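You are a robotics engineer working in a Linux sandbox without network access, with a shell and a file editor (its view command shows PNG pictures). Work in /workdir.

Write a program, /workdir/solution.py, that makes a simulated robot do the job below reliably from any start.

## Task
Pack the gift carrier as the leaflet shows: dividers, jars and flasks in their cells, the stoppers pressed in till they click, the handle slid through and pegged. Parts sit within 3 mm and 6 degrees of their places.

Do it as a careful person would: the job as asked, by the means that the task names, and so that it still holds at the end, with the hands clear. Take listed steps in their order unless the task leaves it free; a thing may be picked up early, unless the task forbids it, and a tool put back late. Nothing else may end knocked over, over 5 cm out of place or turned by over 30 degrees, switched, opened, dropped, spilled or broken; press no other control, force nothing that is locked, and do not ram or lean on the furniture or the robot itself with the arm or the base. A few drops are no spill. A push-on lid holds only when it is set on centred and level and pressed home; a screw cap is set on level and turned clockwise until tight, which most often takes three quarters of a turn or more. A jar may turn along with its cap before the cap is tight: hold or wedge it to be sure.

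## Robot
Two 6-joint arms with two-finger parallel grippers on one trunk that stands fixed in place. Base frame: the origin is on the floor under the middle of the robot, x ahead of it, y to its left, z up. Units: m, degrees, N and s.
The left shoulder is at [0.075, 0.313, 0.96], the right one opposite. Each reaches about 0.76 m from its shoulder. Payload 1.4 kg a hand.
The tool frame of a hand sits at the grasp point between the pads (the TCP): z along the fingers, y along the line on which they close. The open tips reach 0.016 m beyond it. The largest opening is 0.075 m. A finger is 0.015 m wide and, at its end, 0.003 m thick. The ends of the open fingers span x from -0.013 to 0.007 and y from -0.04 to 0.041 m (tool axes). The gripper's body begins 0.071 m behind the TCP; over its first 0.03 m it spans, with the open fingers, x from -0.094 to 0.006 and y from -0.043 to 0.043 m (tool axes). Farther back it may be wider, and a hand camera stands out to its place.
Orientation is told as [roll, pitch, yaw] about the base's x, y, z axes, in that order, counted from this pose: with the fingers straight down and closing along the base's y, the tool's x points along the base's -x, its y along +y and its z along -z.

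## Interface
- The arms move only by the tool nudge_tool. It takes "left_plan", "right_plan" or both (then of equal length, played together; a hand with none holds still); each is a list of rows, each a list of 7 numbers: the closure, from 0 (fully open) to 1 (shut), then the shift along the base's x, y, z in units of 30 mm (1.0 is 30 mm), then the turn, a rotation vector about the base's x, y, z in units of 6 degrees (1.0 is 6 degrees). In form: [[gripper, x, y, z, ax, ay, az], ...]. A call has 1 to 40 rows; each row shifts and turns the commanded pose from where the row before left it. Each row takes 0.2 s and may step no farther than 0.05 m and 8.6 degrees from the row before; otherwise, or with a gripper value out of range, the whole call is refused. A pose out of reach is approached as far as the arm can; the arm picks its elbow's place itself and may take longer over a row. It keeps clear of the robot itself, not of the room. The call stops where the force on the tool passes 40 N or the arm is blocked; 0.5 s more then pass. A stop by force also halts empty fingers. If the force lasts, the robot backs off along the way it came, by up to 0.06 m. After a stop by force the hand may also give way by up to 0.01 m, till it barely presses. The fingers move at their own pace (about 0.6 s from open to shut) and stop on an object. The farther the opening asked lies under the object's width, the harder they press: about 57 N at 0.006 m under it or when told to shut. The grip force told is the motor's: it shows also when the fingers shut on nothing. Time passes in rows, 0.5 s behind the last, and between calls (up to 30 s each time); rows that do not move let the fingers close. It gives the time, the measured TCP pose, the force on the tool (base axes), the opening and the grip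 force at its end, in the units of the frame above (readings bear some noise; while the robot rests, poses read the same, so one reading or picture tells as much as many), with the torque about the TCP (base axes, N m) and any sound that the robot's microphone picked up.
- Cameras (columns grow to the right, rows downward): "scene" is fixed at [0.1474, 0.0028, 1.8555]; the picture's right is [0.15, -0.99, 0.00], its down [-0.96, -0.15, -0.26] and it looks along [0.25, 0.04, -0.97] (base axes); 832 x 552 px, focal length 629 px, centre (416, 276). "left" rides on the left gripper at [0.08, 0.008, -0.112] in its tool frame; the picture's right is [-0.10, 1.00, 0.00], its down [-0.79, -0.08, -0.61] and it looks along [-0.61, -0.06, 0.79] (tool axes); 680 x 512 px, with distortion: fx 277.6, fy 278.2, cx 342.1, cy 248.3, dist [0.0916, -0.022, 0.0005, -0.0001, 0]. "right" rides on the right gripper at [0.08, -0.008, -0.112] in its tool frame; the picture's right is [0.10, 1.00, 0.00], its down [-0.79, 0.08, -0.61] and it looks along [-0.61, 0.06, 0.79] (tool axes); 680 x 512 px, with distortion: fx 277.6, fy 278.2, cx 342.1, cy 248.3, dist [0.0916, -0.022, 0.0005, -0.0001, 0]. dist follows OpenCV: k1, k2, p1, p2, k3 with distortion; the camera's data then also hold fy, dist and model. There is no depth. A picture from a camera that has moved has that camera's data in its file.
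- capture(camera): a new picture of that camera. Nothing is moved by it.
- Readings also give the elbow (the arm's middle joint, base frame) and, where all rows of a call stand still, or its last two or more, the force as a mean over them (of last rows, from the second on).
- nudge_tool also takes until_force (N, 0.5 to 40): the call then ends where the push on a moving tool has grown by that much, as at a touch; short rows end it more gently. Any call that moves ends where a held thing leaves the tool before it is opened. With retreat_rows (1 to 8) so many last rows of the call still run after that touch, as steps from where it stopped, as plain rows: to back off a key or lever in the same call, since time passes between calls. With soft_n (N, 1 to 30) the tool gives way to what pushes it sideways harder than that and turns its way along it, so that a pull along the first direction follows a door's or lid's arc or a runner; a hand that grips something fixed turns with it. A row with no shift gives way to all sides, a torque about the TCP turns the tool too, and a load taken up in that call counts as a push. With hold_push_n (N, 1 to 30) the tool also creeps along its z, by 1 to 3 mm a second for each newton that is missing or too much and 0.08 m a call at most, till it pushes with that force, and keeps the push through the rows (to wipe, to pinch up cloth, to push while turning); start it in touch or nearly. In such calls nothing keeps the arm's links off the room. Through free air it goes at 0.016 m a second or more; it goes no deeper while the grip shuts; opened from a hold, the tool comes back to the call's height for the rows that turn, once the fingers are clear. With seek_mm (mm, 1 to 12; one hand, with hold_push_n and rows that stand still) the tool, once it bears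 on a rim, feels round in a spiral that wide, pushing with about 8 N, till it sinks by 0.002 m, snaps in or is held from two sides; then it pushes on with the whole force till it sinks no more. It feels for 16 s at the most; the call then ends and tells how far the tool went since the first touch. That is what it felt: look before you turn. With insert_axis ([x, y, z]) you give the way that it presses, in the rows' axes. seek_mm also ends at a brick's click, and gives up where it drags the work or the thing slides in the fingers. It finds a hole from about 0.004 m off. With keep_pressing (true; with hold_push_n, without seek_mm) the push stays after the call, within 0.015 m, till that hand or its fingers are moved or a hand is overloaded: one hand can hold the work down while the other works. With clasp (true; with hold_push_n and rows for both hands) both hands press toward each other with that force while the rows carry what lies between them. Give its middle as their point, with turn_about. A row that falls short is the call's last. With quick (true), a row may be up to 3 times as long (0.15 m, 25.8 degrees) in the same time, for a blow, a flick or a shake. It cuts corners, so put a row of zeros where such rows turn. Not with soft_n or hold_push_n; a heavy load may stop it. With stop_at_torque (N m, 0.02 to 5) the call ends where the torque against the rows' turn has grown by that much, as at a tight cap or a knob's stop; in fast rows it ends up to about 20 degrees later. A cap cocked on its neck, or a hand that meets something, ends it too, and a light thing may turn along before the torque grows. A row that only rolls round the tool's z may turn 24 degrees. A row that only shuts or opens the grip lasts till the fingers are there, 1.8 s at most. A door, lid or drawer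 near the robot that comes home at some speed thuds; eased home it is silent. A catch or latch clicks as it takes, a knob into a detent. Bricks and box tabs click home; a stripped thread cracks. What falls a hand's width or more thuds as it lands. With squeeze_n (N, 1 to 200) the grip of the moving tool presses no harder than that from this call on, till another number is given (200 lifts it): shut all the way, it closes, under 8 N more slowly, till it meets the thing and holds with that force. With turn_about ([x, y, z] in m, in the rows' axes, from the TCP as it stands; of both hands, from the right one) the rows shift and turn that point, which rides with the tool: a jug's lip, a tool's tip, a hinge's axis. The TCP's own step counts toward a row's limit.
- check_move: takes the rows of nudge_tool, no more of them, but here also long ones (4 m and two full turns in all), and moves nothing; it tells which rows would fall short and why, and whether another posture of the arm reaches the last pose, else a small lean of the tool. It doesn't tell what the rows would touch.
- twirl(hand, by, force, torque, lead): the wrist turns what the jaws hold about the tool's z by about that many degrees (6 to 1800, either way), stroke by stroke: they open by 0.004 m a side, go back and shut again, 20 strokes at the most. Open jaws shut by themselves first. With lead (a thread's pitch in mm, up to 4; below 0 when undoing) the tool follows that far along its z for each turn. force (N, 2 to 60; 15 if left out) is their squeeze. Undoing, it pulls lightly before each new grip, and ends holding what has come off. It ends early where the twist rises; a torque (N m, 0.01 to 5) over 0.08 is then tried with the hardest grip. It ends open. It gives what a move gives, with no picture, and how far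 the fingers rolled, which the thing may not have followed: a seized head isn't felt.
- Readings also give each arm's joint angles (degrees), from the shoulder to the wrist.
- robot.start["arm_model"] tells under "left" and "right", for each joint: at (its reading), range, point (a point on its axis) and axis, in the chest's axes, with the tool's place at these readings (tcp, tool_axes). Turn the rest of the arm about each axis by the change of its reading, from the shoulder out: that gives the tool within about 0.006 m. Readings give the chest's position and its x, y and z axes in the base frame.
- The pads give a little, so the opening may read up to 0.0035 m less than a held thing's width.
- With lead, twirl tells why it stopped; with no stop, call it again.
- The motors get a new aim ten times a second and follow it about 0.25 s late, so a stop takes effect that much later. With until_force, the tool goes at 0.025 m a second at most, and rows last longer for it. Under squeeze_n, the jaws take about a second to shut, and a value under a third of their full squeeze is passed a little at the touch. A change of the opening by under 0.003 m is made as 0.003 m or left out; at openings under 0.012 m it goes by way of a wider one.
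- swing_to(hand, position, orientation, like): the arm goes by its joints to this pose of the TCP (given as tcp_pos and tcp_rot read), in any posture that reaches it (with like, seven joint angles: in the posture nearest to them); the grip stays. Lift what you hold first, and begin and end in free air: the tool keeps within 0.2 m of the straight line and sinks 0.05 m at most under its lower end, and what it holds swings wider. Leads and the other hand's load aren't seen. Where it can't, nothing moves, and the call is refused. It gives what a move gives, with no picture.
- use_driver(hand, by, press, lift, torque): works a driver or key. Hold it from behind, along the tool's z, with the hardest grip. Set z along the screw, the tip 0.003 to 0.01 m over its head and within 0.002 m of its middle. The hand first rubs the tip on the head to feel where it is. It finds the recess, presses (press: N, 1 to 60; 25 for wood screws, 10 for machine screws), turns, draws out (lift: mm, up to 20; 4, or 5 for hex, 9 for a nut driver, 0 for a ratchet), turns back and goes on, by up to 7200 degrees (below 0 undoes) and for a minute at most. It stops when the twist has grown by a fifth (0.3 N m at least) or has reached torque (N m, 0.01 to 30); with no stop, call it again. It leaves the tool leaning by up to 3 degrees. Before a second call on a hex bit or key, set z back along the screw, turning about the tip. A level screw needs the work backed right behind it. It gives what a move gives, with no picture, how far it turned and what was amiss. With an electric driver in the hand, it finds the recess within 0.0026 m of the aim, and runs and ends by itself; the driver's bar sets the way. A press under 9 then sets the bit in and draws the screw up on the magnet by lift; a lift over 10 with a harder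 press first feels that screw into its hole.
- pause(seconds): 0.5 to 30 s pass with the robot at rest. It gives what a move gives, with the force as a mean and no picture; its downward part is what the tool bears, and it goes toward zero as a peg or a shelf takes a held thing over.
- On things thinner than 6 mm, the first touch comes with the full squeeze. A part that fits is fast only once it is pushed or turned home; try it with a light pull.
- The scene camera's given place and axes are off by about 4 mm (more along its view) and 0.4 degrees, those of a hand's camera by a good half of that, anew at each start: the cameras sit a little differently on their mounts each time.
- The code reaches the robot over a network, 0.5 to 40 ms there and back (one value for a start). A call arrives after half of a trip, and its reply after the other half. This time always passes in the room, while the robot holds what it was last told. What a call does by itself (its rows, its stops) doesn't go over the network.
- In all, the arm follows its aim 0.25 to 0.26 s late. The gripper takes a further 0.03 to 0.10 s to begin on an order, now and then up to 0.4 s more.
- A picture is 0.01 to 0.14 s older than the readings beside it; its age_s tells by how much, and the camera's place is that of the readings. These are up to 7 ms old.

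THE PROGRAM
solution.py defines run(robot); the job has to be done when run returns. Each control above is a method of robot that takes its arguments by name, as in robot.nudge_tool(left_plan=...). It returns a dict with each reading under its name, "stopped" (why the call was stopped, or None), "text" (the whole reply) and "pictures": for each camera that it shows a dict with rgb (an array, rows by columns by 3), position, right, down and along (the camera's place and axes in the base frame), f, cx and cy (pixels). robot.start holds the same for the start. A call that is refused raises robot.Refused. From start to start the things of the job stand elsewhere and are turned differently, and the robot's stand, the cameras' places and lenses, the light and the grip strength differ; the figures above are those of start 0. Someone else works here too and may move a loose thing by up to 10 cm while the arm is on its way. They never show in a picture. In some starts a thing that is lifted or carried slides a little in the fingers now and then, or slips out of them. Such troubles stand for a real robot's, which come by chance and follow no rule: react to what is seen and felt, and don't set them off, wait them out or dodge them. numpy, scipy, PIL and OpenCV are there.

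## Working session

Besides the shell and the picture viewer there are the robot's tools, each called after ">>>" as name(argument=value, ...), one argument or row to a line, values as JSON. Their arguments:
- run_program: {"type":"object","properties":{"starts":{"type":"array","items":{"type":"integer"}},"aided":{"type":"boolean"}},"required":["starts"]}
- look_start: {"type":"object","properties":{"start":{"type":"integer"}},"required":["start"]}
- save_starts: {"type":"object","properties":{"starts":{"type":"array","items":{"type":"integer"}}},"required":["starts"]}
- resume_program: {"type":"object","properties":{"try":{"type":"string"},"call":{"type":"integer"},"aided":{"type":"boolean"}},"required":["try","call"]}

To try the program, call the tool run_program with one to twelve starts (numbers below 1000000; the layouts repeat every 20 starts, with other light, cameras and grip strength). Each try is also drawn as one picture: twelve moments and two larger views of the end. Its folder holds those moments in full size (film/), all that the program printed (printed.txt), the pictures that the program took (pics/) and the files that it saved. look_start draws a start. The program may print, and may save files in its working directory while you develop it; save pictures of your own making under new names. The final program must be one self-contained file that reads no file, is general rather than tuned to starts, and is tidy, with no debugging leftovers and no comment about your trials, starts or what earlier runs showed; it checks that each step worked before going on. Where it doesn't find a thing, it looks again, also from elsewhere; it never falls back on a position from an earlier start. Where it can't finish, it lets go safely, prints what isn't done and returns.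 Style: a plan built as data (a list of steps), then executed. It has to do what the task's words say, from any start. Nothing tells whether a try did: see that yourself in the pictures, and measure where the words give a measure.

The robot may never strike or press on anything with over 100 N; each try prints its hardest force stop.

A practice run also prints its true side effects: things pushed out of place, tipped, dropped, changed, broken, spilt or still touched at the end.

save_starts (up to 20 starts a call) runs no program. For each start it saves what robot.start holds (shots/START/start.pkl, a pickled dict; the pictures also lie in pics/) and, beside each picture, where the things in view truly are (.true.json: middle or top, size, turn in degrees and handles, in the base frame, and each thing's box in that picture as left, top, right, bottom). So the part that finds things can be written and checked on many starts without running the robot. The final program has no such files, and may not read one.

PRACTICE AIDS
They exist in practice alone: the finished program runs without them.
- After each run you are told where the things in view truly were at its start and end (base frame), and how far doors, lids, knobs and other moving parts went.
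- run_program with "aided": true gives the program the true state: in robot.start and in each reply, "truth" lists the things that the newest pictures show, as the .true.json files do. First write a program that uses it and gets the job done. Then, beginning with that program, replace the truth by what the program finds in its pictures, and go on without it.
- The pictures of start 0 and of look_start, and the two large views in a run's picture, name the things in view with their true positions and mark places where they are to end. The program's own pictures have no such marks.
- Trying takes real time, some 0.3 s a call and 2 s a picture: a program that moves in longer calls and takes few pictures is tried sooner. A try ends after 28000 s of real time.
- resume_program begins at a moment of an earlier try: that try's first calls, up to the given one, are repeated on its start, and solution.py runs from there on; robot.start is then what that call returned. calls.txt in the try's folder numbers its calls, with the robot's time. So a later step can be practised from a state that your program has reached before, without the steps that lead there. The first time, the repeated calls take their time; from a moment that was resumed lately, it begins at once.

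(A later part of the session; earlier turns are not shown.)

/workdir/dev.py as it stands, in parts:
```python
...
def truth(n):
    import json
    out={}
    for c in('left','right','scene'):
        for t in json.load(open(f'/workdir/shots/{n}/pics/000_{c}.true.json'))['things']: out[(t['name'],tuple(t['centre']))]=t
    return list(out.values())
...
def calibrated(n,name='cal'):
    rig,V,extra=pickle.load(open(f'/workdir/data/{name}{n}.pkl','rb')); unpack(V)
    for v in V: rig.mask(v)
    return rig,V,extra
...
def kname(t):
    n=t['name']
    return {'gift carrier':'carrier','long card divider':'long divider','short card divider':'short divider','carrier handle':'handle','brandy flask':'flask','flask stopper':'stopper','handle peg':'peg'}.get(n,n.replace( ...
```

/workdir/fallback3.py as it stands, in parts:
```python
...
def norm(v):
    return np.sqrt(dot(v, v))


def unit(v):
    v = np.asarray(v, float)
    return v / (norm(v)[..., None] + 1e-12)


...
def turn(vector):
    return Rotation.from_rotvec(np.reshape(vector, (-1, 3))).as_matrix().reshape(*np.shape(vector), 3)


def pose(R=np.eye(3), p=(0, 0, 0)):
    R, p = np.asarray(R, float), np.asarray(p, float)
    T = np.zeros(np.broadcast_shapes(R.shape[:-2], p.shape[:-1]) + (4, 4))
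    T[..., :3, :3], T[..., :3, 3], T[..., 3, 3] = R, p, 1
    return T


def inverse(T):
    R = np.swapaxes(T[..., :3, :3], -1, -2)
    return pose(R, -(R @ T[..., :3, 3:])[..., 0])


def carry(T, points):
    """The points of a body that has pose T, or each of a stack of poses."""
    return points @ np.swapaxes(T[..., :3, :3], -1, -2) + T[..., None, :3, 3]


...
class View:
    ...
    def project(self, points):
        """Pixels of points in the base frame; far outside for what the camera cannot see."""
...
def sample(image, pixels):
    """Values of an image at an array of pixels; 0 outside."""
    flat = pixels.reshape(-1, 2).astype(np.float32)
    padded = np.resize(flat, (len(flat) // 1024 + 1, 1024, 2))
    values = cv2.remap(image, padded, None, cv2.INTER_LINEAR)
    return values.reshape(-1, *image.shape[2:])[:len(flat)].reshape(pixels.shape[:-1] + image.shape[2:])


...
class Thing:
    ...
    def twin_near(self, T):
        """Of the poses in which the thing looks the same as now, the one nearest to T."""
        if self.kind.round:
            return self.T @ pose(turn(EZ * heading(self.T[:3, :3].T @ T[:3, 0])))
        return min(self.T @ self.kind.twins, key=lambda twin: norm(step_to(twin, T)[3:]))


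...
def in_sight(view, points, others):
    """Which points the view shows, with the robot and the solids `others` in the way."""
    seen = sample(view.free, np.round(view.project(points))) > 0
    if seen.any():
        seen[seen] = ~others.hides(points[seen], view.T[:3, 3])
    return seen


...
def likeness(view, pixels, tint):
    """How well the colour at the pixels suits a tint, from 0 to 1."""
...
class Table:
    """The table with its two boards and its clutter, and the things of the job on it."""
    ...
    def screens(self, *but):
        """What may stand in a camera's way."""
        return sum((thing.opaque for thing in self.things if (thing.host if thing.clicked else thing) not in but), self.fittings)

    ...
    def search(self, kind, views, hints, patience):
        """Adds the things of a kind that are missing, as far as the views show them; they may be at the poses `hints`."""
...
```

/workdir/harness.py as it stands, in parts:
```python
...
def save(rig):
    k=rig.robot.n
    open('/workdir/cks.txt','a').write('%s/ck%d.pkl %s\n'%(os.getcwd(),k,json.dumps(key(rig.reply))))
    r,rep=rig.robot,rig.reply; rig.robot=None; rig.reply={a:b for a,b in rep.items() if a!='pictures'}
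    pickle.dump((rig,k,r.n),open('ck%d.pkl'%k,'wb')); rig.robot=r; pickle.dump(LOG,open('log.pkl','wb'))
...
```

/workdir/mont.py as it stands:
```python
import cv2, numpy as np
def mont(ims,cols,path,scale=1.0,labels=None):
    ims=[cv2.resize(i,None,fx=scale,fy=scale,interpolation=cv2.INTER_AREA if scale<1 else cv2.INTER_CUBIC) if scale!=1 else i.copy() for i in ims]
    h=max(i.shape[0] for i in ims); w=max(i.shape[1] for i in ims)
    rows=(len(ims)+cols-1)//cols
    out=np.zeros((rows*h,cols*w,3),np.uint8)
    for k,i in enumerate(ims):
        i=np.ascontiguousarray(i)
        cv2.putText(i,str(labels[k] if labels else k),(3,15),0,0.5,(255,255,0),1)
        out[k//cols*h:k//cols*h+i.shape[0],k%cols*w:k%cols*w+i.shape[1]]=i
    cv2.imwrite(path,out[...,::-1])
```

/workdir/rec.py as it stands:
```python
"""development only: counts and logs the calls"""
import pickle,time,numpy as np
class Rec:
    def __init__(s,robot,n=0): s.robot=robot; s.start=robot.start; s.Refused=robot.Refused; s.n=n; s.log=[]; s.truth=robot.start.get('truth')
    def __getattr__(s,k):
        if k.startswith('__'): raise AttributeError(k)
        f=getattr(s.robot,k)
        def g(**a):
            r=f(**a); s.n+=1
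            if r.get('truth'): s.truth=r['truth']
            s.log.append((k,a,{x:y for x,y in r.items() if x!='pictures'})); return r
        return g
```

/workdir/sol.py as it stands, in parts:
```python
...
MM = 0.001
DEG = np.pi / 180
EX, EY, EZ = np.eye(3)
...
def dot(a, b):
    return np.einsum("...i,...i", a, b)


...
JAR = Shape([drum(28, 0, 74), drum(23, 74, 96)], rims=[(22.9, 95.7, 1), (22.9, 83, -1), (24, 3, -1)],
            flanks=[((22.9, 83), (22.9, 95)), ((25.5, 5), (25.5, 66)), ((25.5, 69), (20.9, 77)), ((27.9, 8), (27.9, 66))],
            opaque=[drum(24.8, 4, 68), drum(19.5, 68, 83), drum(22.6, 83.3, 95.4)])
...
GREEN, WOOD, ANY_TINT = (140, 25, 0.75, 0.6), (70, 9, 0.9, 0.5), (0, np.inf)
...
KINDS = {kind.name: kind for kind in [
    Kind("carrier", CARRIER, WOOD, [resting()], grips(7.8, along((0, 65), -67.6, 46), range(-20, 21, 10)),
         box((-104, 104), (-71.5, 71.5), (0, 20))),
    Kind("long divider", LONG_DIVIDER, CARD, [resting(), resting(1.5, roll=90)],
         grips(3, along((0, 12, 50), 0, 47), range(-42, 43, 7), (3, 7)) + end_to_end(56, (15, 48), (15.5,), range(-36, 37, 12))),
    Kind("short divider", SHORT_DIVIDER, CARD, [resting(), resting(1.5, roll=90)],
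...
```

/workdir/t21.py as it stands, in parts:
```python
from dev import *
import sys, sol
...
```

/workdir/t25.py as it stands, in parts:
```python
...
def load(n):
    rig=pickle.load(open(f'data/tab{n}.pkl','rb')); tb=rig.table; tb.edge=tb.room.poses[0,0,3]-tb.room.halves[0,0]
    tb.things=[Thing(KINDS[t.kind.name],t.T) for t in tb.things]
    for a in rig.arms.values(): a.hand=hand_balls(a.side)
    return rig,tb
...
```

```bash
cd /workdir && cat src/f_fit.py; cat dev.py | head -70; grep -n "def tour" -A32 src/i_rig.py; grep -n "twin_near\|\.round\b\|\.twins" src/*.py | grep -v "np.round" | cut -c1-110
```

```text
# ---------------------------------------------------------------- matching outlines

def lab_image(view):
    if "lab" not in view.cache:
        smooth = cv2.GaussianBlur(view.rgb.astype(np.float32) / 255, (0, 0), 0.6)
        view.cache["lab"] = cv2.cvtColor(smooth, cv2.COLOR_RGB2Lab)
    return view.cache["lab"]


def in_sight(view, points, others):
    """Which points the view shows, with the robot and the solids `others` in the way."""
    seen = sample(view.free, np.round(view.project(points))) > 0
    if seen.any():
        seen[seen] = ~others.hides(points[seen], view.T[:3, 3])
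    return seen


def edge_peaks(view, pixels, normals, reach):
    """The five strongest edges across each outline point: their offsets in pixels and strengths from 0 to 1."""
    offsets = np.arange(-reach - 1.5, reach + 1.6, 0.5)
    line = pixels[:, None] + normals[:, None] * offsets[:, None]
    aside = (normals[:, ::-1] * [-1.3, 1.3])[:, None]
    profile = sum(sample(lab_image(view), line + k * aside) for k in (-1, 0, 1)) / 3
    slope = norm(profile[:, 2:] - profile[:, :-2])
    before, middle, after = slope[:, :-2], slope[:, 1:-1], slope[:, 2:]
    peak = (middle > before) & (middle >= after) & (sample(view.free, np.round(line[:, 2:-2])) > 0)
    where = offsets[2:-2] + 0.25 * (before - after) / np.minimum(before - 2 * middle + after, -1e-6) * peak
    strength = peak * middle ** 2 / (middle ** 2 + 2.5 ** 2)
    best = np.argsort(-strength, axis=1)[:, :5]
    return np.take_along_axis(where, best, 1).T, np.take_along_axis(strength, best, 1).T


def outline_terms(shape, T, view, others, reach):
    """How each seen outline point moves across its edge with the pose, and the edges found near it."""
    points, tangents, seen = shape.outline(carry(inverse(T), view.T[None, :3, 3])[0])
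    points, tangents = carry(T, points[seen]), tangents[seen] @ T[:3, :3].T
    seen = in_sight(view, points, others + shape.opaque.at(T))
    seen &= np.abs(dot(unit(points - view.T[:3, 3]), tangents)) < 0.97
    points, tangents = points[seen], tangents[seen]
    if not len(points):
        return np.zeros((6, 0)), np.zeros((5, 0)), np.zeros((5, 0))
    pixels = view.project(points)
    normals = unit(view.project(points + 1e-4 * tangents) - pixels)[:, ::-1] * [-1, 1]
    by_shift = np.stack([dot((view.project(points + 1e-5 * axis) - pixels), normals) for axis in np.eye(3)], 1) / 1e-5
    motion = np.c_[by_shift, np.cross(points - T[:3, 3], by_shift)]
    return motion.T, *edge_peaks(view, pixels, normals, reach)


class Match:
    """A pose, the share of its outline that lies on edges, the count of outline points and the pose's covariance."""

    def __init__(self, T, score=0.0, count=0, covariance=np.eye(6)):
        self.T, self.score, self.count, self.covariance = T, score, count, covariance


def freedom(shift, spin, R=np.eye(3)):
    """The ways in which a pose may be off: spreads in millimetres and degrees along and about the axes of R."""
    spreads = np.r_[np.broadcast_to(shift, 3) * MM, np.broadcast_to(spin, 3) * DEG]
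    return (np.kron(np.eye(2), R) * spreads)[:, spreads > 0]


def fit(shape, T, views, ways, others=Solids(), reaches=(8, 3), seeds=400):
    """The pose near T at which the shape's outline lies best on the edges in the views."""
    start, total = T, np.zeros(ways.shape[1])
    draw = np.random.default_rng(0)
    for round_, reach in enumerate(reaches):
        terms = [outline_terms(shape, T, view, others, reach) for view in views]
        count = sum(motion.shape[1] for motion, _, _ in terms)
        if count < 8:
            return Match(start)
        motion, where, strength = (np.hstack(part) for part in zip(*terms))
        motion, where, strength = ways.T @ motion, where[:, None], strength[:, None]
        share = min(1, 200 / count)

        def agreement(changes, blur):
            miss = where - changes @ motion
            return miss, strength * np.exp(-0.5 * (miss / blur) ** 2)

        changes = np.zeros((1, len(total)))
        if reach > 3:
            grid = np.arange(-2 * reach, 2 * reach + 1) / 2
            table = (strength * np.exp(-0.5 * ((where - grid[:, None]) / 1.3) ** 2)).max(axis=0)
            table[[0, -1]] = table.mean()
            drawn = draw.normal(size=(seeds, len(total))) * draw.uniform(0.2, 1.3, (seeds, 1)) / (1 + 2 * round_)
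            cells = np.clip(2 * (drawn @ motion + reach) + 0.5, 0, len(grid) - 1).astype(int)
            changes = np.r_[changes, drawn[np.argsort(-table[cells, np.arange(count)].sum(axis=1))[:5]]]
        for blur in (2.0, 1.5, 1.2, 1.0, 1.0) if reach > 3 else (1.2, 1.0, 0.8, 0.8, 0.8):
            miss, weights = agreement(changes, blur)
            pull = np.sum(weights ** 2 * miss, axis=0) / (np.sum(weights ** 2, axis=0) + 1e-12)
            weighted = motion * (share / blur ** 2 * weights.max(axis=0))[:, None]
            H = weighted @ motion.T + np.eye(len(total))
            changes = changes + np.linalg.solve(H, weighted @ pull[..., None] - (total + changes)[..., None])[..., 0]
        scores = agreement(changes, 1.0)[1].max(axis=0).mean(axis=-1)
        best = np.argmax(share * count * scores - 0.5 * dot(total + changes, total + changes))
        total = total + changes[best]
        T = stepped(start, ways @ total)
    return Match(T, scores[best], count, ways @ np.linalg.inv(H[best]) @ ways.T)


import pickle,time
from sol import *
from mont import mont
np.set_printoptions(precision=2,suppress=True,linewidth=200)
def rpy(r,p,y): return Rotation.from_euler('xyz',[r,p,y],degrees=True).as_matrix()@DOWN
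U=np.array([1000]*3+[1/DEG]*3)
def loadlog(path):
    D=pickle.load(open(path,'rb')); chains={h:Chain(D['start'],h) for h in SIDES}; V=[]
    for l in D['log']:
        h=l['cam']
        if h=='scene': v=View(h,l['pic'])
        else:
            v=View(h,l['pic'],None,l['read'][h+'_opening'])
            v.read=pose(v.T[:3,:3]@chains[h].given_mount[:3,:3].T,l['read'][h+'_tcp_pos'])
        v.tag=l['tag']; v.all=l['read']; V.append(v)
    return D,chains,V
def ortho(v,T,xr,yr,s=8,grid=10,gamma=0.8):
    """picture of the plane z=0 of frame T; x to the right, y up (mm)"""
    xs=np.arange(xr[0],xr[1],1/s)+.5/s; ys=np.arange(yr[1],yr[0],-1/s)-.5/s
    P=np.stack([*np.meshgrid(xs,ys),np.zeros((len(ys),len(xs)))],-1)*MM
    uv=v.project(P@T[:3,:3].T+T[:3,3]).astype(np.float32)
    im=cv2.remap(v.rgb,uv,None,cv2.INTER_CUBIC); im=(255*(im/255.)**gamma).astype(np.uint8)
    o=im.copy()
    for x in np.arange(np.ceil(xr[0]/grid)*grid,xr[1],grid):
        u=int((x-xr[0])*s); cv2.line(o,(u,0),(u,len(ys)),(0,255,255),1); cv2.putText(im,'%d'%x,(u+1,len(ys)-3),0,.35,(255,255,255),1)
    for y in np.arange(np.ceil(yr[0]/grid)*grid,yr[1],grid):
        u=int((yr[1]-y)*s); cv2.line(o,(0,u),(len(xs),u),(0,255,255),1); cv2.putText(im,'%d'%y,(1,u-1),0,.35,(255,255,255),1)
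    return cv2.addWeighted(im,.75,o,.25,0)
def plane(T,o,x,y): return T@pose(np.stack([x,y,np.cross(x,y)],1),np.array(o)*MM)
def tpose(t):
    c=np.array(t['centre']); c[2]=t['foot_top_z'][0]; return pose(turn(EZ*t['yaw']*DEG),c)
def overlay(v,items,s=3,pad=15,others=Solids(),crop=True,flip=True,gamma=.8,box_=None):
    P=[]
    for sh,T in items:
        p,t,seen=sh.outline(carry(inverse(T),v.T[None,:3,3])[0]); p=carry(T,p[seen]); p=p[in_sight(v,p,others+sh.opaque.at(T))]; P.append(v.project(p))
    A=np.concatenate(P)
    lo,hi=(np.maximum(A.min(0)-pad,0).astype(int),np.minimum(A.max(0)+pad,v.size).astype(int)) if len(A) and crop else (np.array([0,0]),v.size)
    if box_ is not None: s=min(box_/(hi-lo).max(),8)
    im=cv2.resize(v.rgb[lo[1]:hi[1],lo[0]:hi[0]],None,fx=s,fy=s,interpolation=cv2.INTER_CUBIC); im=(255*(im/255.)**gamma).astype(np.uint8)
    for k,p in enumerate(P):
        for u in ((p-lo+.5)*s-.5): cv2.circle(im,tuple((u*16).astype(int)),14,[(0,255,255),(255,255,255),(0,255,0),(255,0,255),(80,120,255)][k%5],-1,cv2.LINE_AA,4)
    return im[::-1,::-1] if flip and v.name!='scene' else im
def fitdims(make,d0,insts,V,free=None,iters=(5,3,2,2,2),vs=(.5,.12),verbose=True,others=None,centres=None):
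    """joint fit of dimensions, instance poses (list of [T,ways]) and small view corrections; make(d)-> shape or list of shapes per instance"""
    d=dict(d0); keys=free or list(d); insts=[[T,w] for T,w in insts]; VT=[v.T.copy() for v in V]
    ofs=np.cumsum([len(keys)]+[w.shape[1] for _,w in insts]); n=ofs[-1]+6*len(V); tot=np.zeros(n)
    if centres is not None: tot[ofs[-1]:]=np.concatenate([step_to(c,v.T)/np.repeat([vs[0]*MM,vs[1]*DEG],3) for c,v in zip(centres,V)])
    mk=lambda d:(lambda s:s if isinstance(s,list) else [s]*len(insts))(make(d))
    for reach in iters:
        S=mk(d); SS=[]
        for k in keys:
            e=dict(d); e[k]+=1e-4; SS.append(mk(e))
        Js=[];Wh=[];St=[]
        for vi,v in enumerate(V):
            for ii,(T,w) in enumerate(insts):
                eye=carry(inverse(T),v.T[None,:3,3])[0]; p,t,seen=S[ii].outline(eye); P=carry(T,p); t=t@T[:3,:3].T
                oth=sum([S[j].opaque.at(insts[j][0]) for j in range(len(insts))],others or Solids())
                seen&=in_sight(v,P,oth)&(abs(np.sum(unit(P-v.T[:3,3])*t,-1))<.97)
                if seen.sum()<5: continue
                P=P[seen]; px=v.project(P); nr=unit(v.project(P+1e-4*t[seen])-px)[:,::-1]*[-1,1]
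                B=np.stack([np.sum((v.project(P+1e-5*a)-px)*nr,-1) for a in np.eye(3)],1)/1e-5
                J=np.zeros((len(P),n))
                for k,s2 in enumerate(SS):
                    p2=s2[ii].outline(eye)[0]
                    if len(p2)==len(p): J[:,k]=np.sum((carry(T,p2)[seen]-P)*B,1)/1e-4*2
                J[:,ofs[ii]:ofs[ii+1]]=np.c_[B,np.cross(P-T[:3,3],B)]@w
                J[:,ofs[-1]+6*vi:ofs[-1]+6*vi+6]=-np.c_[B*vs[0]*MM,np.cross(P-v.T[:3,3],B)*vs[1]*DEG]
                a,b=edge_peaks(v,px,nr,reach); Js.append(J.astype(np.float32));Wh.append(a);St.append(b)
        J=np.concatenate(Js);Wh=np.concatenate(Wh);St=np.concatenate(St); x=np.zeros(n)
        for blur in np.linspace(reach/2,max(.7,reach/4),5):
65:    def tour(self):
66-        """Pictures of the table from above and from the stations of each free arm; later tours vary the stations."""
67-        views, arms = [], [arm for arm in self.arms.values() if not arm.held]
68-        for arm in arms:
69-            self.park(arm)
70-        for arm in arms:
71-            for number in [*range(1, len(STATIONS)), 0]:
72-                variation = self.draw.uniform(-1, 1, 6) * [5, 1, 1, 4, 6, 8] * DEG * bool(self.table and number)
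73-                with contextlib.suppress(NoWay):
74-                    arm.travel(self.station(arm, number) + variation, OPEN if number % 2 == 0 else 0.0)
75-                    views.append(self.look(arm.side))
76-        return views + [self.look("scene")]
77-
78-    def calibrate(self, views):
79-        """Works out the errors of the arms and cameras from the views of a tour, and with them the table."""
80-        chains = {side: arm.chain for side, arm in self.arms.items()}
81-        seats = {side: camera_seat(chain, [view for view in views if view.name == side]) for side, chain in chains.items()}
82-        for side, chain in chains.items():
83-            chain.errors = np.r_[ERROR_MEAN[:12], seats[side][0], np.zeros(6)]
84-        for view in views[:-1]:
85-            view.T = chains[view.name].camera(view.hands[view.name][0])
86-            self.mask(view)
87-        calibration = Calibration(chains, views, seats)
88-        calibration.adjust([30, 30, 20, 10, 10, 5, 5, 3, 2, 2, 1, 1, 0.7, 0.7, 0.5])
89-        green = tint_map(views, GREEN, AREA + BOARD * EZ)
90-        boards = [[shape, find_board(shape, side, views, green).T, BOARD] for shape, side in ((GLASS_BOARD, 1), (CARD_BOARD, -1))]
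91-        calibration.adjust([4, 4, 3, 3, 2, 2, 1.5, 1.5, 1, 1, 1, 1], boards)
92-        for view in views:
93-            self.mask(view)
94-        self.overhead = views[-1].T
95-        self.table = Table(views, [T for _, T, _ in boards], calibration.points[calibration.sure])
96-
97-    def park(self, arm):
src/d_shape.py:9:        self.round = np.array(round_, bool)
src/d_shape.py:12:        return Solids(np.r_[self.poses, other.poses], np.r_[self.halves, other.halves], np.r
src/d_shape.py:15:        return Solids(T @ self.poses, self.halves, self.round)
src/d_shape.py:31:            if self.round[k]:
src/d_shape.py:42:        for T, half, is_round in zip(self.poses, self.halves, self.round):
src/d_shape.py:58:        back, is_round = inverse(self.poses[near]), self.round[near]
src/e_parts.py:93:        self.patch = Solids(self.mark.poses, 0.7 * self.mark.halves, self.mark.round).skins(
src/e_parts.py:94:        self.round = bool(shape.solids.round.all())
src/e_parts.py:100:        spins = turn(np.arange(0, 360, 12 if self.round else 180)[:, None] * EZ * DEG)
src/e_parts.py:103:        self.twins = pose(spins, self.middle - spins @ self.middle if shape is HANDLE else 
src/e_parts.py:185:    def twin_near(self, T):
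src/e_parts.py:187:        if self.kind.round:
src/e_parts.py:189:        return min(self.T @ self.kind.twins, key=lambda twin: norm(step_to(twin, T)[3:]))
src/j_find.py:75:    if kind.round:
src/j_find.py:99:    ways = min(2 + size / 8, 7), 1.5, 5 if kind.filled else 150 / size, 12 if kind.round else
src/j_find.py:204:        self.put(thing, Thing(kind, T).twin_near(thing.T))
src/j_find.py:224:            yaws = np.arange(-180, 0, 4) if not kind.round else np.arange(0, 180, 45 if abs(
src/j_find.py:232:                     or not kind.round and abs(np.sin(spot[2] - yaw)) > 0.15]
src/j_find.py:235:                   for each in (np.arange(12) * 30 * DEG if kind.round and abs(rest[2, 2]) <
src/k_plan.py:31:        return norm(aside) < 8 * MM and norm(step_to(thing.twin_near(self.T), self.T)[3:]) < 
src/k_plan.py:77:    twins = inverse(thing.twin_near(stand.T)) @ thing.T[None] if thing is arm.held and stand.
src/k_plan.py:85:                                              stand.lift(T, arm.side), around, own.at(T @ inv
src/k_plan.py:115:            upright = kind.round and rest[2, 2] > 0.9
src/k_plan.py:116:            for yaw in [0] if upright else np.arange(0, 360 if kind.round else 180, 30) * DE
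src/k_plan.py:127:    tools, solids = kind.twins @ kind.grips[:, None], (giver.body + finger_solids(width + RO
src/k_plan.py:139:    here = Stand(thing.T, way_out, (7.5, 3.5), askew=askew, aside=(3.5, -3.5) if kind.round 
src/k_plan.py:174:    costs, twins = costs[grips, twins], kind.twins[twins]
src/l_sight.py:67:    if thing.kind.round:
src/n_job.py:50:        carrier.T = carrier.twin_near(pose(turn(-90 * DEG * EZ)))
src/n_job.py:55:                expect(arm.line(berth @ inverse(carrier.twin_near(berth)) @ arm.goal, pace=8 *
src/n_job.py:58:                carrier.T = carrier.twin_near(berth)
src/n_job.py:128:        return self.host(table).twin_near(self.on.place(table)) @ inverse(self.on.seat) @ sel
src/n_job.py:147:        lean = angle_between(thing.twin_near(place)[:3, 2], place[:3, 2])
```

```bash
cd /workdir && sed -n 70,130p dev.py | grep -n "def calibrated" -A14; grep -n "def truth" -A6 dev.py; grep -n "^STATIONS" -A8 src/i_rig.py; cat > t99.py <<'E'
from dev import *
import sys, sol
out={}
for n in map(int,sys.argv[1:]):
    rig,V,X=calibrated(n,'cal'); B=X['boards']; tr=truth(n); [v.cache.pop("tones",0) for v in V]
    tb=Table(V,B,X['pts'])
    for name,kind in KINDS.items(): tb.search(kind,V,[],12)
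    pickle.dump(tb,open('data/tb%d.pkl'%n,'wb'))
E
sed -i 's/^from dev import \*/from dev import *\nimport harness/' t99.py; (OMP_NUM_THREADS=1 python t99.py 0 1 2 3 4 5 6 7 8 9 > o1.txt 2>&1 &  OMP_NUM_THREADS=1 python t99.py 10 11 12 13 14 15 16 17 18 19 > o2.txt 2>&1 ; wait) ; sleep 3; cat o1.txt o2.txt; ls data/tb*.pkl | wc -l; python -c "
from dev import *
for n in range(20):
    print(n,[(u['name'][6:9],u['yaw'],u.get('tilt')) for u in truth(n) if 'jar' in u['name']])"
```

```text
45:def calibrated(n,name='cal'):
46-    rig,V,extra=pickle.load(open(f'/workdir/data/{name}{n}.pkl','rb')); unpack(V)
47-    for v in V: rig.mask(v)
48-    return rig,V,extra
49-SH={'gift':CARRIER,'long':LONG_DIVIDER,'short':SHORT_DIVIDER,'carrier handle':HANDLE,'jar':JAR,'brandy':FLASK,'stopper':STOPPER,'peg':PEG}
50-HT={'gift':172,'long':56,'short':56,'carrier handle':18,'jar':96,'brandy':115,'stopper':27,'peg':40}
51-def kname(t):
52-    n=t['name']
53-    return {'gift carrier':'carrier','long card divider':'long divider','short card divider':'short divider','carrier handle':'handle','brandy flask':'flask','flask stopper':'stopper','handle peg':'peg'}.get(n,n.replace('small ',''))
93:def truth(n):
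94-    import json
95-    out={}
96-    for c in('left','right','scene'):
97-        for t in json.load(open(f'/workdir/shots/{n}/pics/000_{c}.true.json'))['things']: out[(t['name'],tuple(t['centre']))]=t
98-    return list(out.values())
99-import glob
3:STATIONS = np.array([
4-    [37, -89, 77, 94, -6, 37], [35, -55, 44, 93, -35, -105], [62, -80, 93, 85, -36, -79], [37, -111, 125, 76, -54, -98],
5-    [-25, -118, 102, 92, 10, 60], [-43, -108, 114, 41, -4, -95], [-14, -97, 90, 85, -2, -26], [-10, -73, 68, 91, 9, -38],
6-    [-34, -57, 45, 86, 9, -101], [-39, -58, 48, 88, 2, 107], [-34, -77, 92, 77, 63, 98], [34, -72, 67, 75, -3, 104]]) * DEG
7-TRUNK = box((-400, 145), (-420, 420), (0, 925)) + box((-400, 128), (-128, 128), (0, 1108))
8-UNSEEN_ROOM = box((-400, 2000), (-2000, 2000), (0, 945)) + box((610, 2000), (-2000, 2000), (0, 1100))
9-
10-
11-class Rig:
20
0 [('ajv', -90.0, 0), ('plu', 119.0, 0), ('apr', -145.0, 0)]
1 [('ajv', -90.0, 0), ('plu', -126.0, 0), ('apr', -90.0, 0)]
2 [('ajv', 5.0, 0), ('plu', -90.0, 0), ('apr', 0.0, 0)]
3 [('ajv', -179.0, 0), ('plu', -90.0, 0), ('apr', -90.0, 0)]
4 [('ajv', 12.0, 0), ('plu', -58.0, 0), ('apr', -89.0, 0)]
5 [('ajv', -90.0, 0), ('plu', -90.0, 0), ('apr', -90.0, 0)]
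6 [('ajv', 15.0, 0), ('plu', 2.0, 90), ('apr', -90.0, 0)]
7 [('ajv', -90.0, 0), ('plu', -1.0, 90), ('apr', -79.0, 0)]
8 [('ajv', 162.0, 0), ('plu', -90.0, 0), ('apr', -90.0, 0)]
9 [('ajv', -80.0, 0), ('plu', 5.0, 90), ('apr', -90.0, 0)]
10 [('ajv', -90.0, 0), ('plu', 111.0, 0), ('apr', 64.0, 0)]
11 [('ajv', -93.0, 0), ('plu', -27.0, 0), ('apr', -93.0, 0)]
12 [('ajv', -88.0, 0), ('plu', -108.0, 0), ('apr', -86.0, 0)]
13 [('ajv', 99.0, 0), ('plu', -90.0, 0), ('apr', -90.0, 0)]
14 [('ajv', -91.0, 0), ('plu', -113.0, 0), ('apr', -91.0, 0)]
15 [('ajv', -90.0, 0), ('plu', 2.0, 90), ('apr', -90.0, 0)]
16 [('ajv', -90.0, 0), ('plu', -55.0, 0), ('apr', -177.0, 0)]
17 [('ajv', -90.0, 0), ('plu', 4.0, 90), ('apr', -90.0, 0)]
18 [('ajv', -73.0, 0), ('plu', 160.0, 0), ('apr', -93.0, 0)]
19 [('ajv', -87.0, 0), ('plu', 21.0, 0), ('apr', -89.0, 0)]
```

```bash
cd /workdir && cat > t100.py <<'E'
from dev import *
import harness,sys
def unwrap(v,T,screens,r=28.2,zs=np.arange(80,0,-.5),az=np.arange(-180,180,1.)):
    n=np.stack([np.sin(az*DEG),-np.cos(az*DEG),0*az],-1)
    P=carry(T,(n[None]*r+zs[:,None,None]*EZ).reshape(-1,3)*MM); N=np.broadcast_to(n@T[:3,:3].T,(len(zs),len(az),3)).reshape(-1,3)
    s=v.T[:3,3]-P; c=dot(unit(s),N); ok=c>.12
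    ok[ok]=in_sight(v,P[ok],screens)
    w=ok*c*(v.focal[0]/norm(s)/1000)**2
    return sample(v.rgb.astype(np.float32),v.project(P)).reshape(len(zs),len(az),3),w.reshape(len(zs),len(az))
if __name__=='__main__':
    ims=[];lab=[]
    for n in map(int,sys.argv[1:]):
        rig,V,X=calibrated(n,'cal'); tb=pickle.load(open('data/tb%d.pkl'%n,'rb')); tr=truth(n)
        for t in tb.things:
            if t.kind.shape is not JAR: continue
            u=[u for u in tr if kname(u)==t.kind.name][0]
            T=t.T if t.T[2,2]<.9 else t.twin_near(pose(turn(EZ*u['yaw']*DEG)))
            R=[unwrap(v,T,tb.screens(t)) for v in V]; W=sum(w**3 for _,w in R)
            im=sum(a*w[...,None]**3 for a,w in R)/np.maximum(W,1e-12)[...,None]
            ims.append(np.uint8(im)); lab.append('%d %s %d'%(n,t.kind.name[:3],u['yaw']))
    mont([cv2.resize(i,(540,240)) for i in ims],3,'v/x.jpg',labels=lab)
E
OMP_NUM_THREADS=1 python t100.py 0 2 5 6 10 13
```

```text
(no output)
```

View /workdir/v/x.jpg

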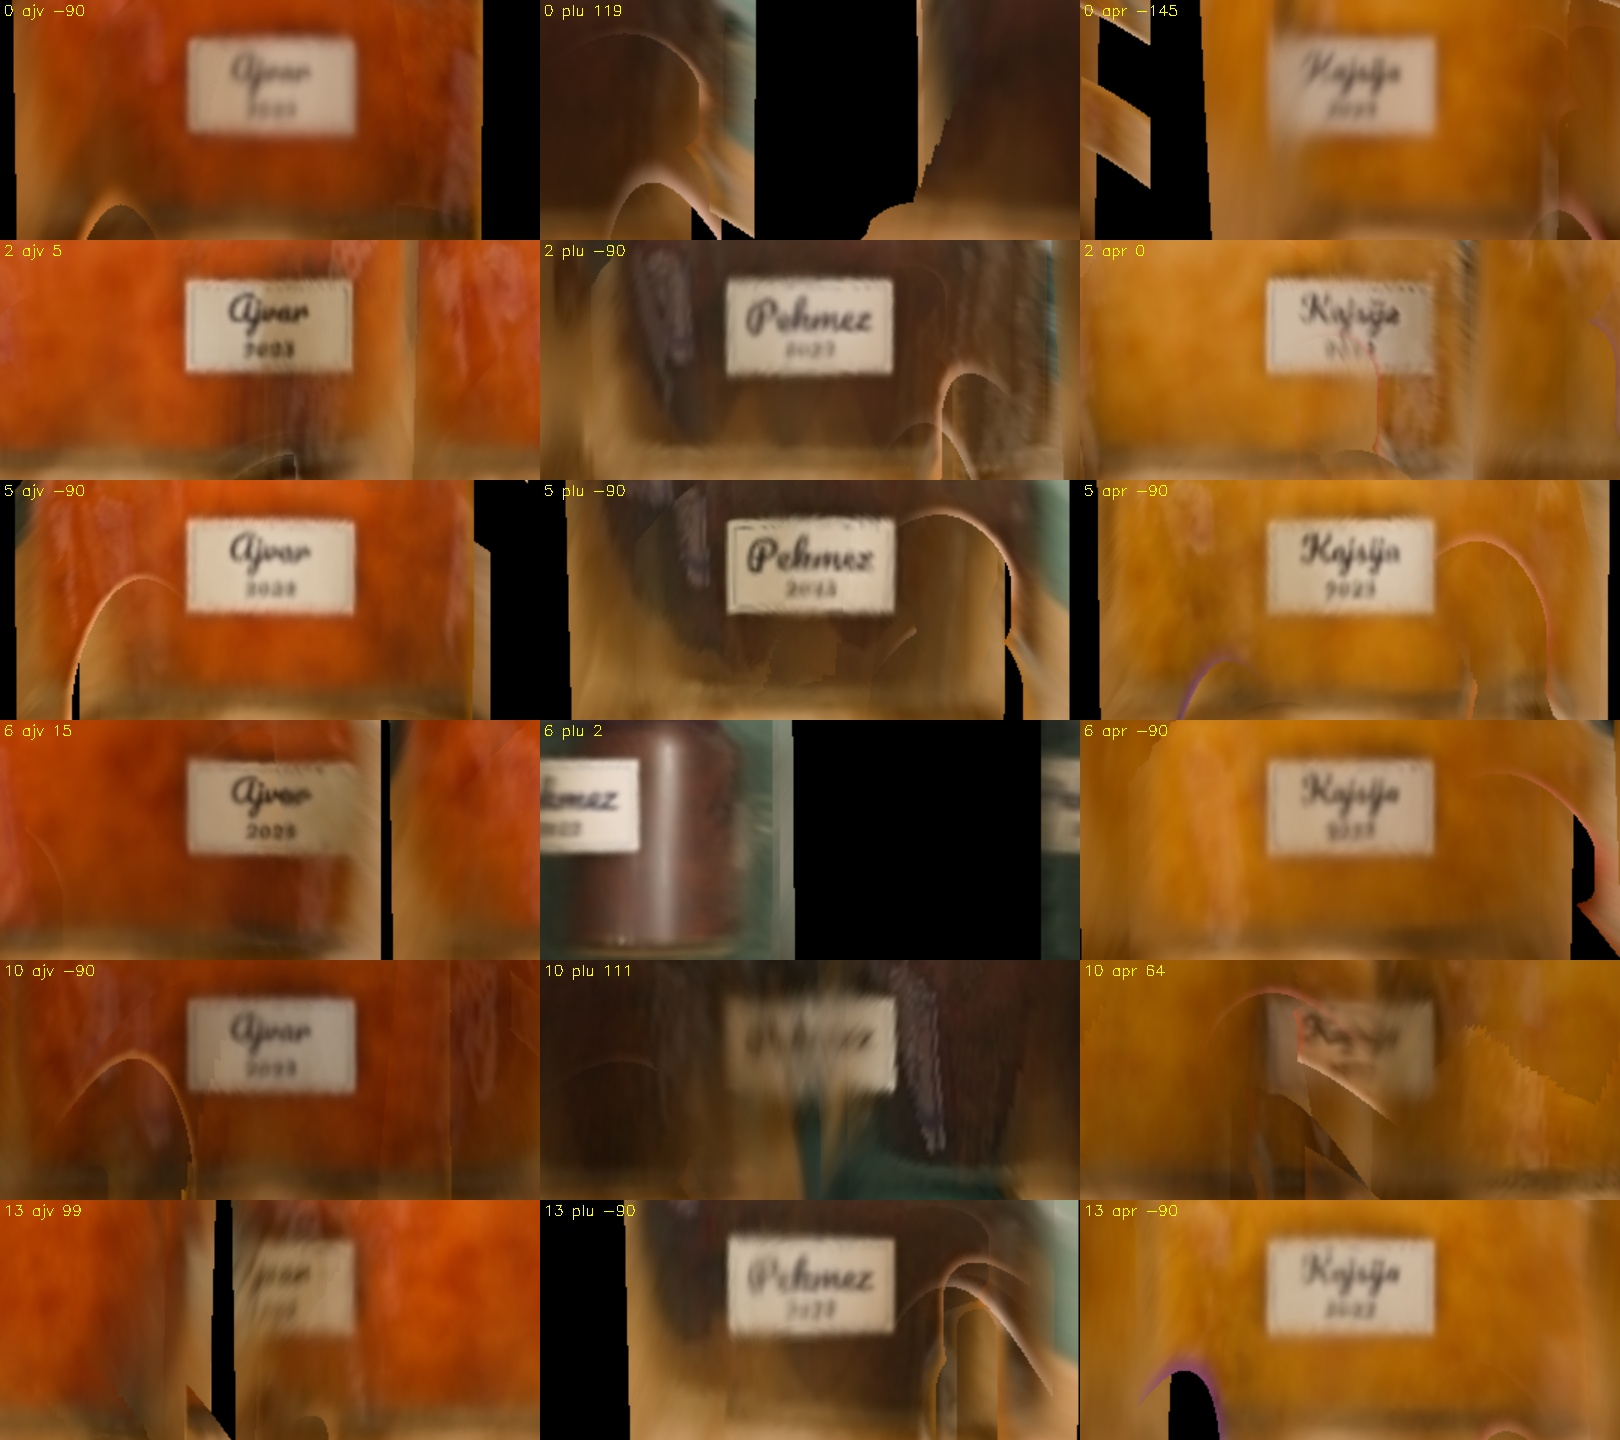

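```bash
cd /workdir && cat > t101.py <<'E'
from dev import *
import harness,sys
az=np.arange(-180,180,4.); zs=np.arange(38,66,3.); nr=np.stack([np.sin(az*DEG),-np.cos(az*DEG),0*az],-1)
L=(nr[None]*28.2+zs[:,None,None]*EZ).reshape(-1,3)*MM; N=np.tile(nr,(len(zs),1)); A=np.tile(az,len(zs))
rows=[]
for n in range(20):
    rig,V,X=calibrated(n,'cal'); tb=pickle.load(open('data/tb%d.pkl'%n,'rb')); tr=truth(n); [v.cache.pop("tones",0) for v in V]
    for k,t in enumerate([t for t in tb.things if t.kind.shape is JAR]):
        if t.T[2,2]<.9: continue
        u=[u for u in tr if kname(u)==t.kind.name][0]; T=t.twin_near(pose(turn(EZ*u['yaw']*DEG))); P=carry(T,L)
        for j,v in enumerate(V):
            s=carry(inverse(T),v.T[None,:3,3])[0]-L; f=dot(unit(s*[1,1,0]),N); c=dot(unit(s),N); ok=(f>.5)&in_sight(v,P,tb.screens(t))
            if not ok.any(): continue
            px=v.project(P[ok]); likeness(v,px,WOOD); tn=sample(v.cache['tones'],px)
            rows.append(np.c_[np.full(ok.sum(),n),np.full(ok.sum(),k),np.full(ok.sum(),j),A[ok],f[ok],c[ok],tn,sample(v.rgb,px)])
R=np.concatenate(rows); np.save('data/lab.npy',R)
for k,name in enumerate(('ajvar','plum','apricot')):
    for lab,m in (('label',abs(R[:,3])<50),('rest',abs(R[:,3])>62)):
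        for cl,mm in (('c>.4',R[:,5]>.4),('.2-.4',(R[:,5]>.2)&(R[:,5]<.4))):
            S=R[m&mm&(R[:,1]==k)]; print(name,lab,cl,len(S),'hue',np.percentile(S[:,6],[3,25,50,75,97]).round(0),'light',np.percentile(S[:,7],[3,25,50,75,97]),'sat',np.percentile(S[:,8],[3,25,50,75,97]),'B',np.percentile(S[:,11],[3,25,50,75,97]))
E
OMP_NUM_THREADS=1 python t101.py
```

```text
ajvar label c>.4 17632 hue [60. 69. 74. 77. 83.] light [0.75 0.94 1.02 1.09 1.18] sat [0.27 0.38 0.45 0.57 0.91] B [ 62.93 106.   126.   143.   175.  ]
ajvar label .2-.4 6849 hue [59. 68. 73. 76. 83.] light [0.76 0.94 1.01 1.07 1.17] sat [0.32 0.42 0.52 0.68 1.  ] B [ 55. 100. 121. 138. 164.]
ajvar rest c>.4 19158 hue [45. 49. 50. 52. 54.] light [0.51 0.6  0.66 0.71 0.8 ] sat [1.71 2.14 2.41 2.68 3.02] B [ 0.  0.  2. 10. 43.]
ajvar rest .2-.4 9439 hue [47. 51. 53. 56. 60.] light [0.51 0.61 0.66 0.71 0.78] sat [1.78 2.04 2.22 2.4  2.7 ] B [ 0.    1.    4.    9.   27.86]
plum label c>.4 9930 hue [66. 72. 75. 78. 86.] light [0.69 0.9  0.99 1.07 1.18] sat [0.27 0.37 0.45 0.59 0.98] B [ 54.  98. 120. 141. 171.]
plum label .2-.4 4537 hue [67. 71. 74. 78. 86.] light [0.73 0.89 0.99 1.07 1.19] sat [0.28 0.4  0.48 0.66 0.98] B [ 47.  87. 116. 143. 171.]
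plum rest c>.4 13890 hue [44. 53. 57. 62. 72.] light [0.33 0.37 0.4  0.45 0.6 ] sat [0.56 0.94 1.13 1.3  1.67] B [ 9. 14. 18. 23. 50.]
plum rest .2-.4 5633 hue [ 54.  62.  65.  69. 107.] light [0.37 0.43 0.49 0.55 0.66] sat [0.38 0.79 1.3  1.52 1.85] B [ 7. 16. 21. 26. 35.]
apricot label c>.4 16713 hue [66. 71. 73. 76. 82.] light [0.75 0.94 1.02 1.08 1.17] sat [0.29 0.4  0.48 0.61 0.96] B [ 68. 105. 123. 140. 166.]
apricot label .2-.4 7686 hue [66. 70. 72. 75. 82.] light [0.77 0.93 1.   1.06 1.15] sat [0.31 0.46 0.55 0.69 1.04] B [ 56. 100. 119. 136. 162.]
apricot rest c>.4 11570 hue [56. 63. 65. 67. 69.] light [0.65 0.74 0.8  0.87 0.96] sat [1.4  1.81 1.97 2.16 2.46] B [ 0.  1.  3. 18. 62.]
apricot rest .2-.4 10888 hue [59. 63. 66. 68. 70.] light [0.63 0.71 0.77 0.84 0.92] sat [1.62 1.82 1.93 2.08 2.42] B [ 0.  1.  2.  9. 40.]
```

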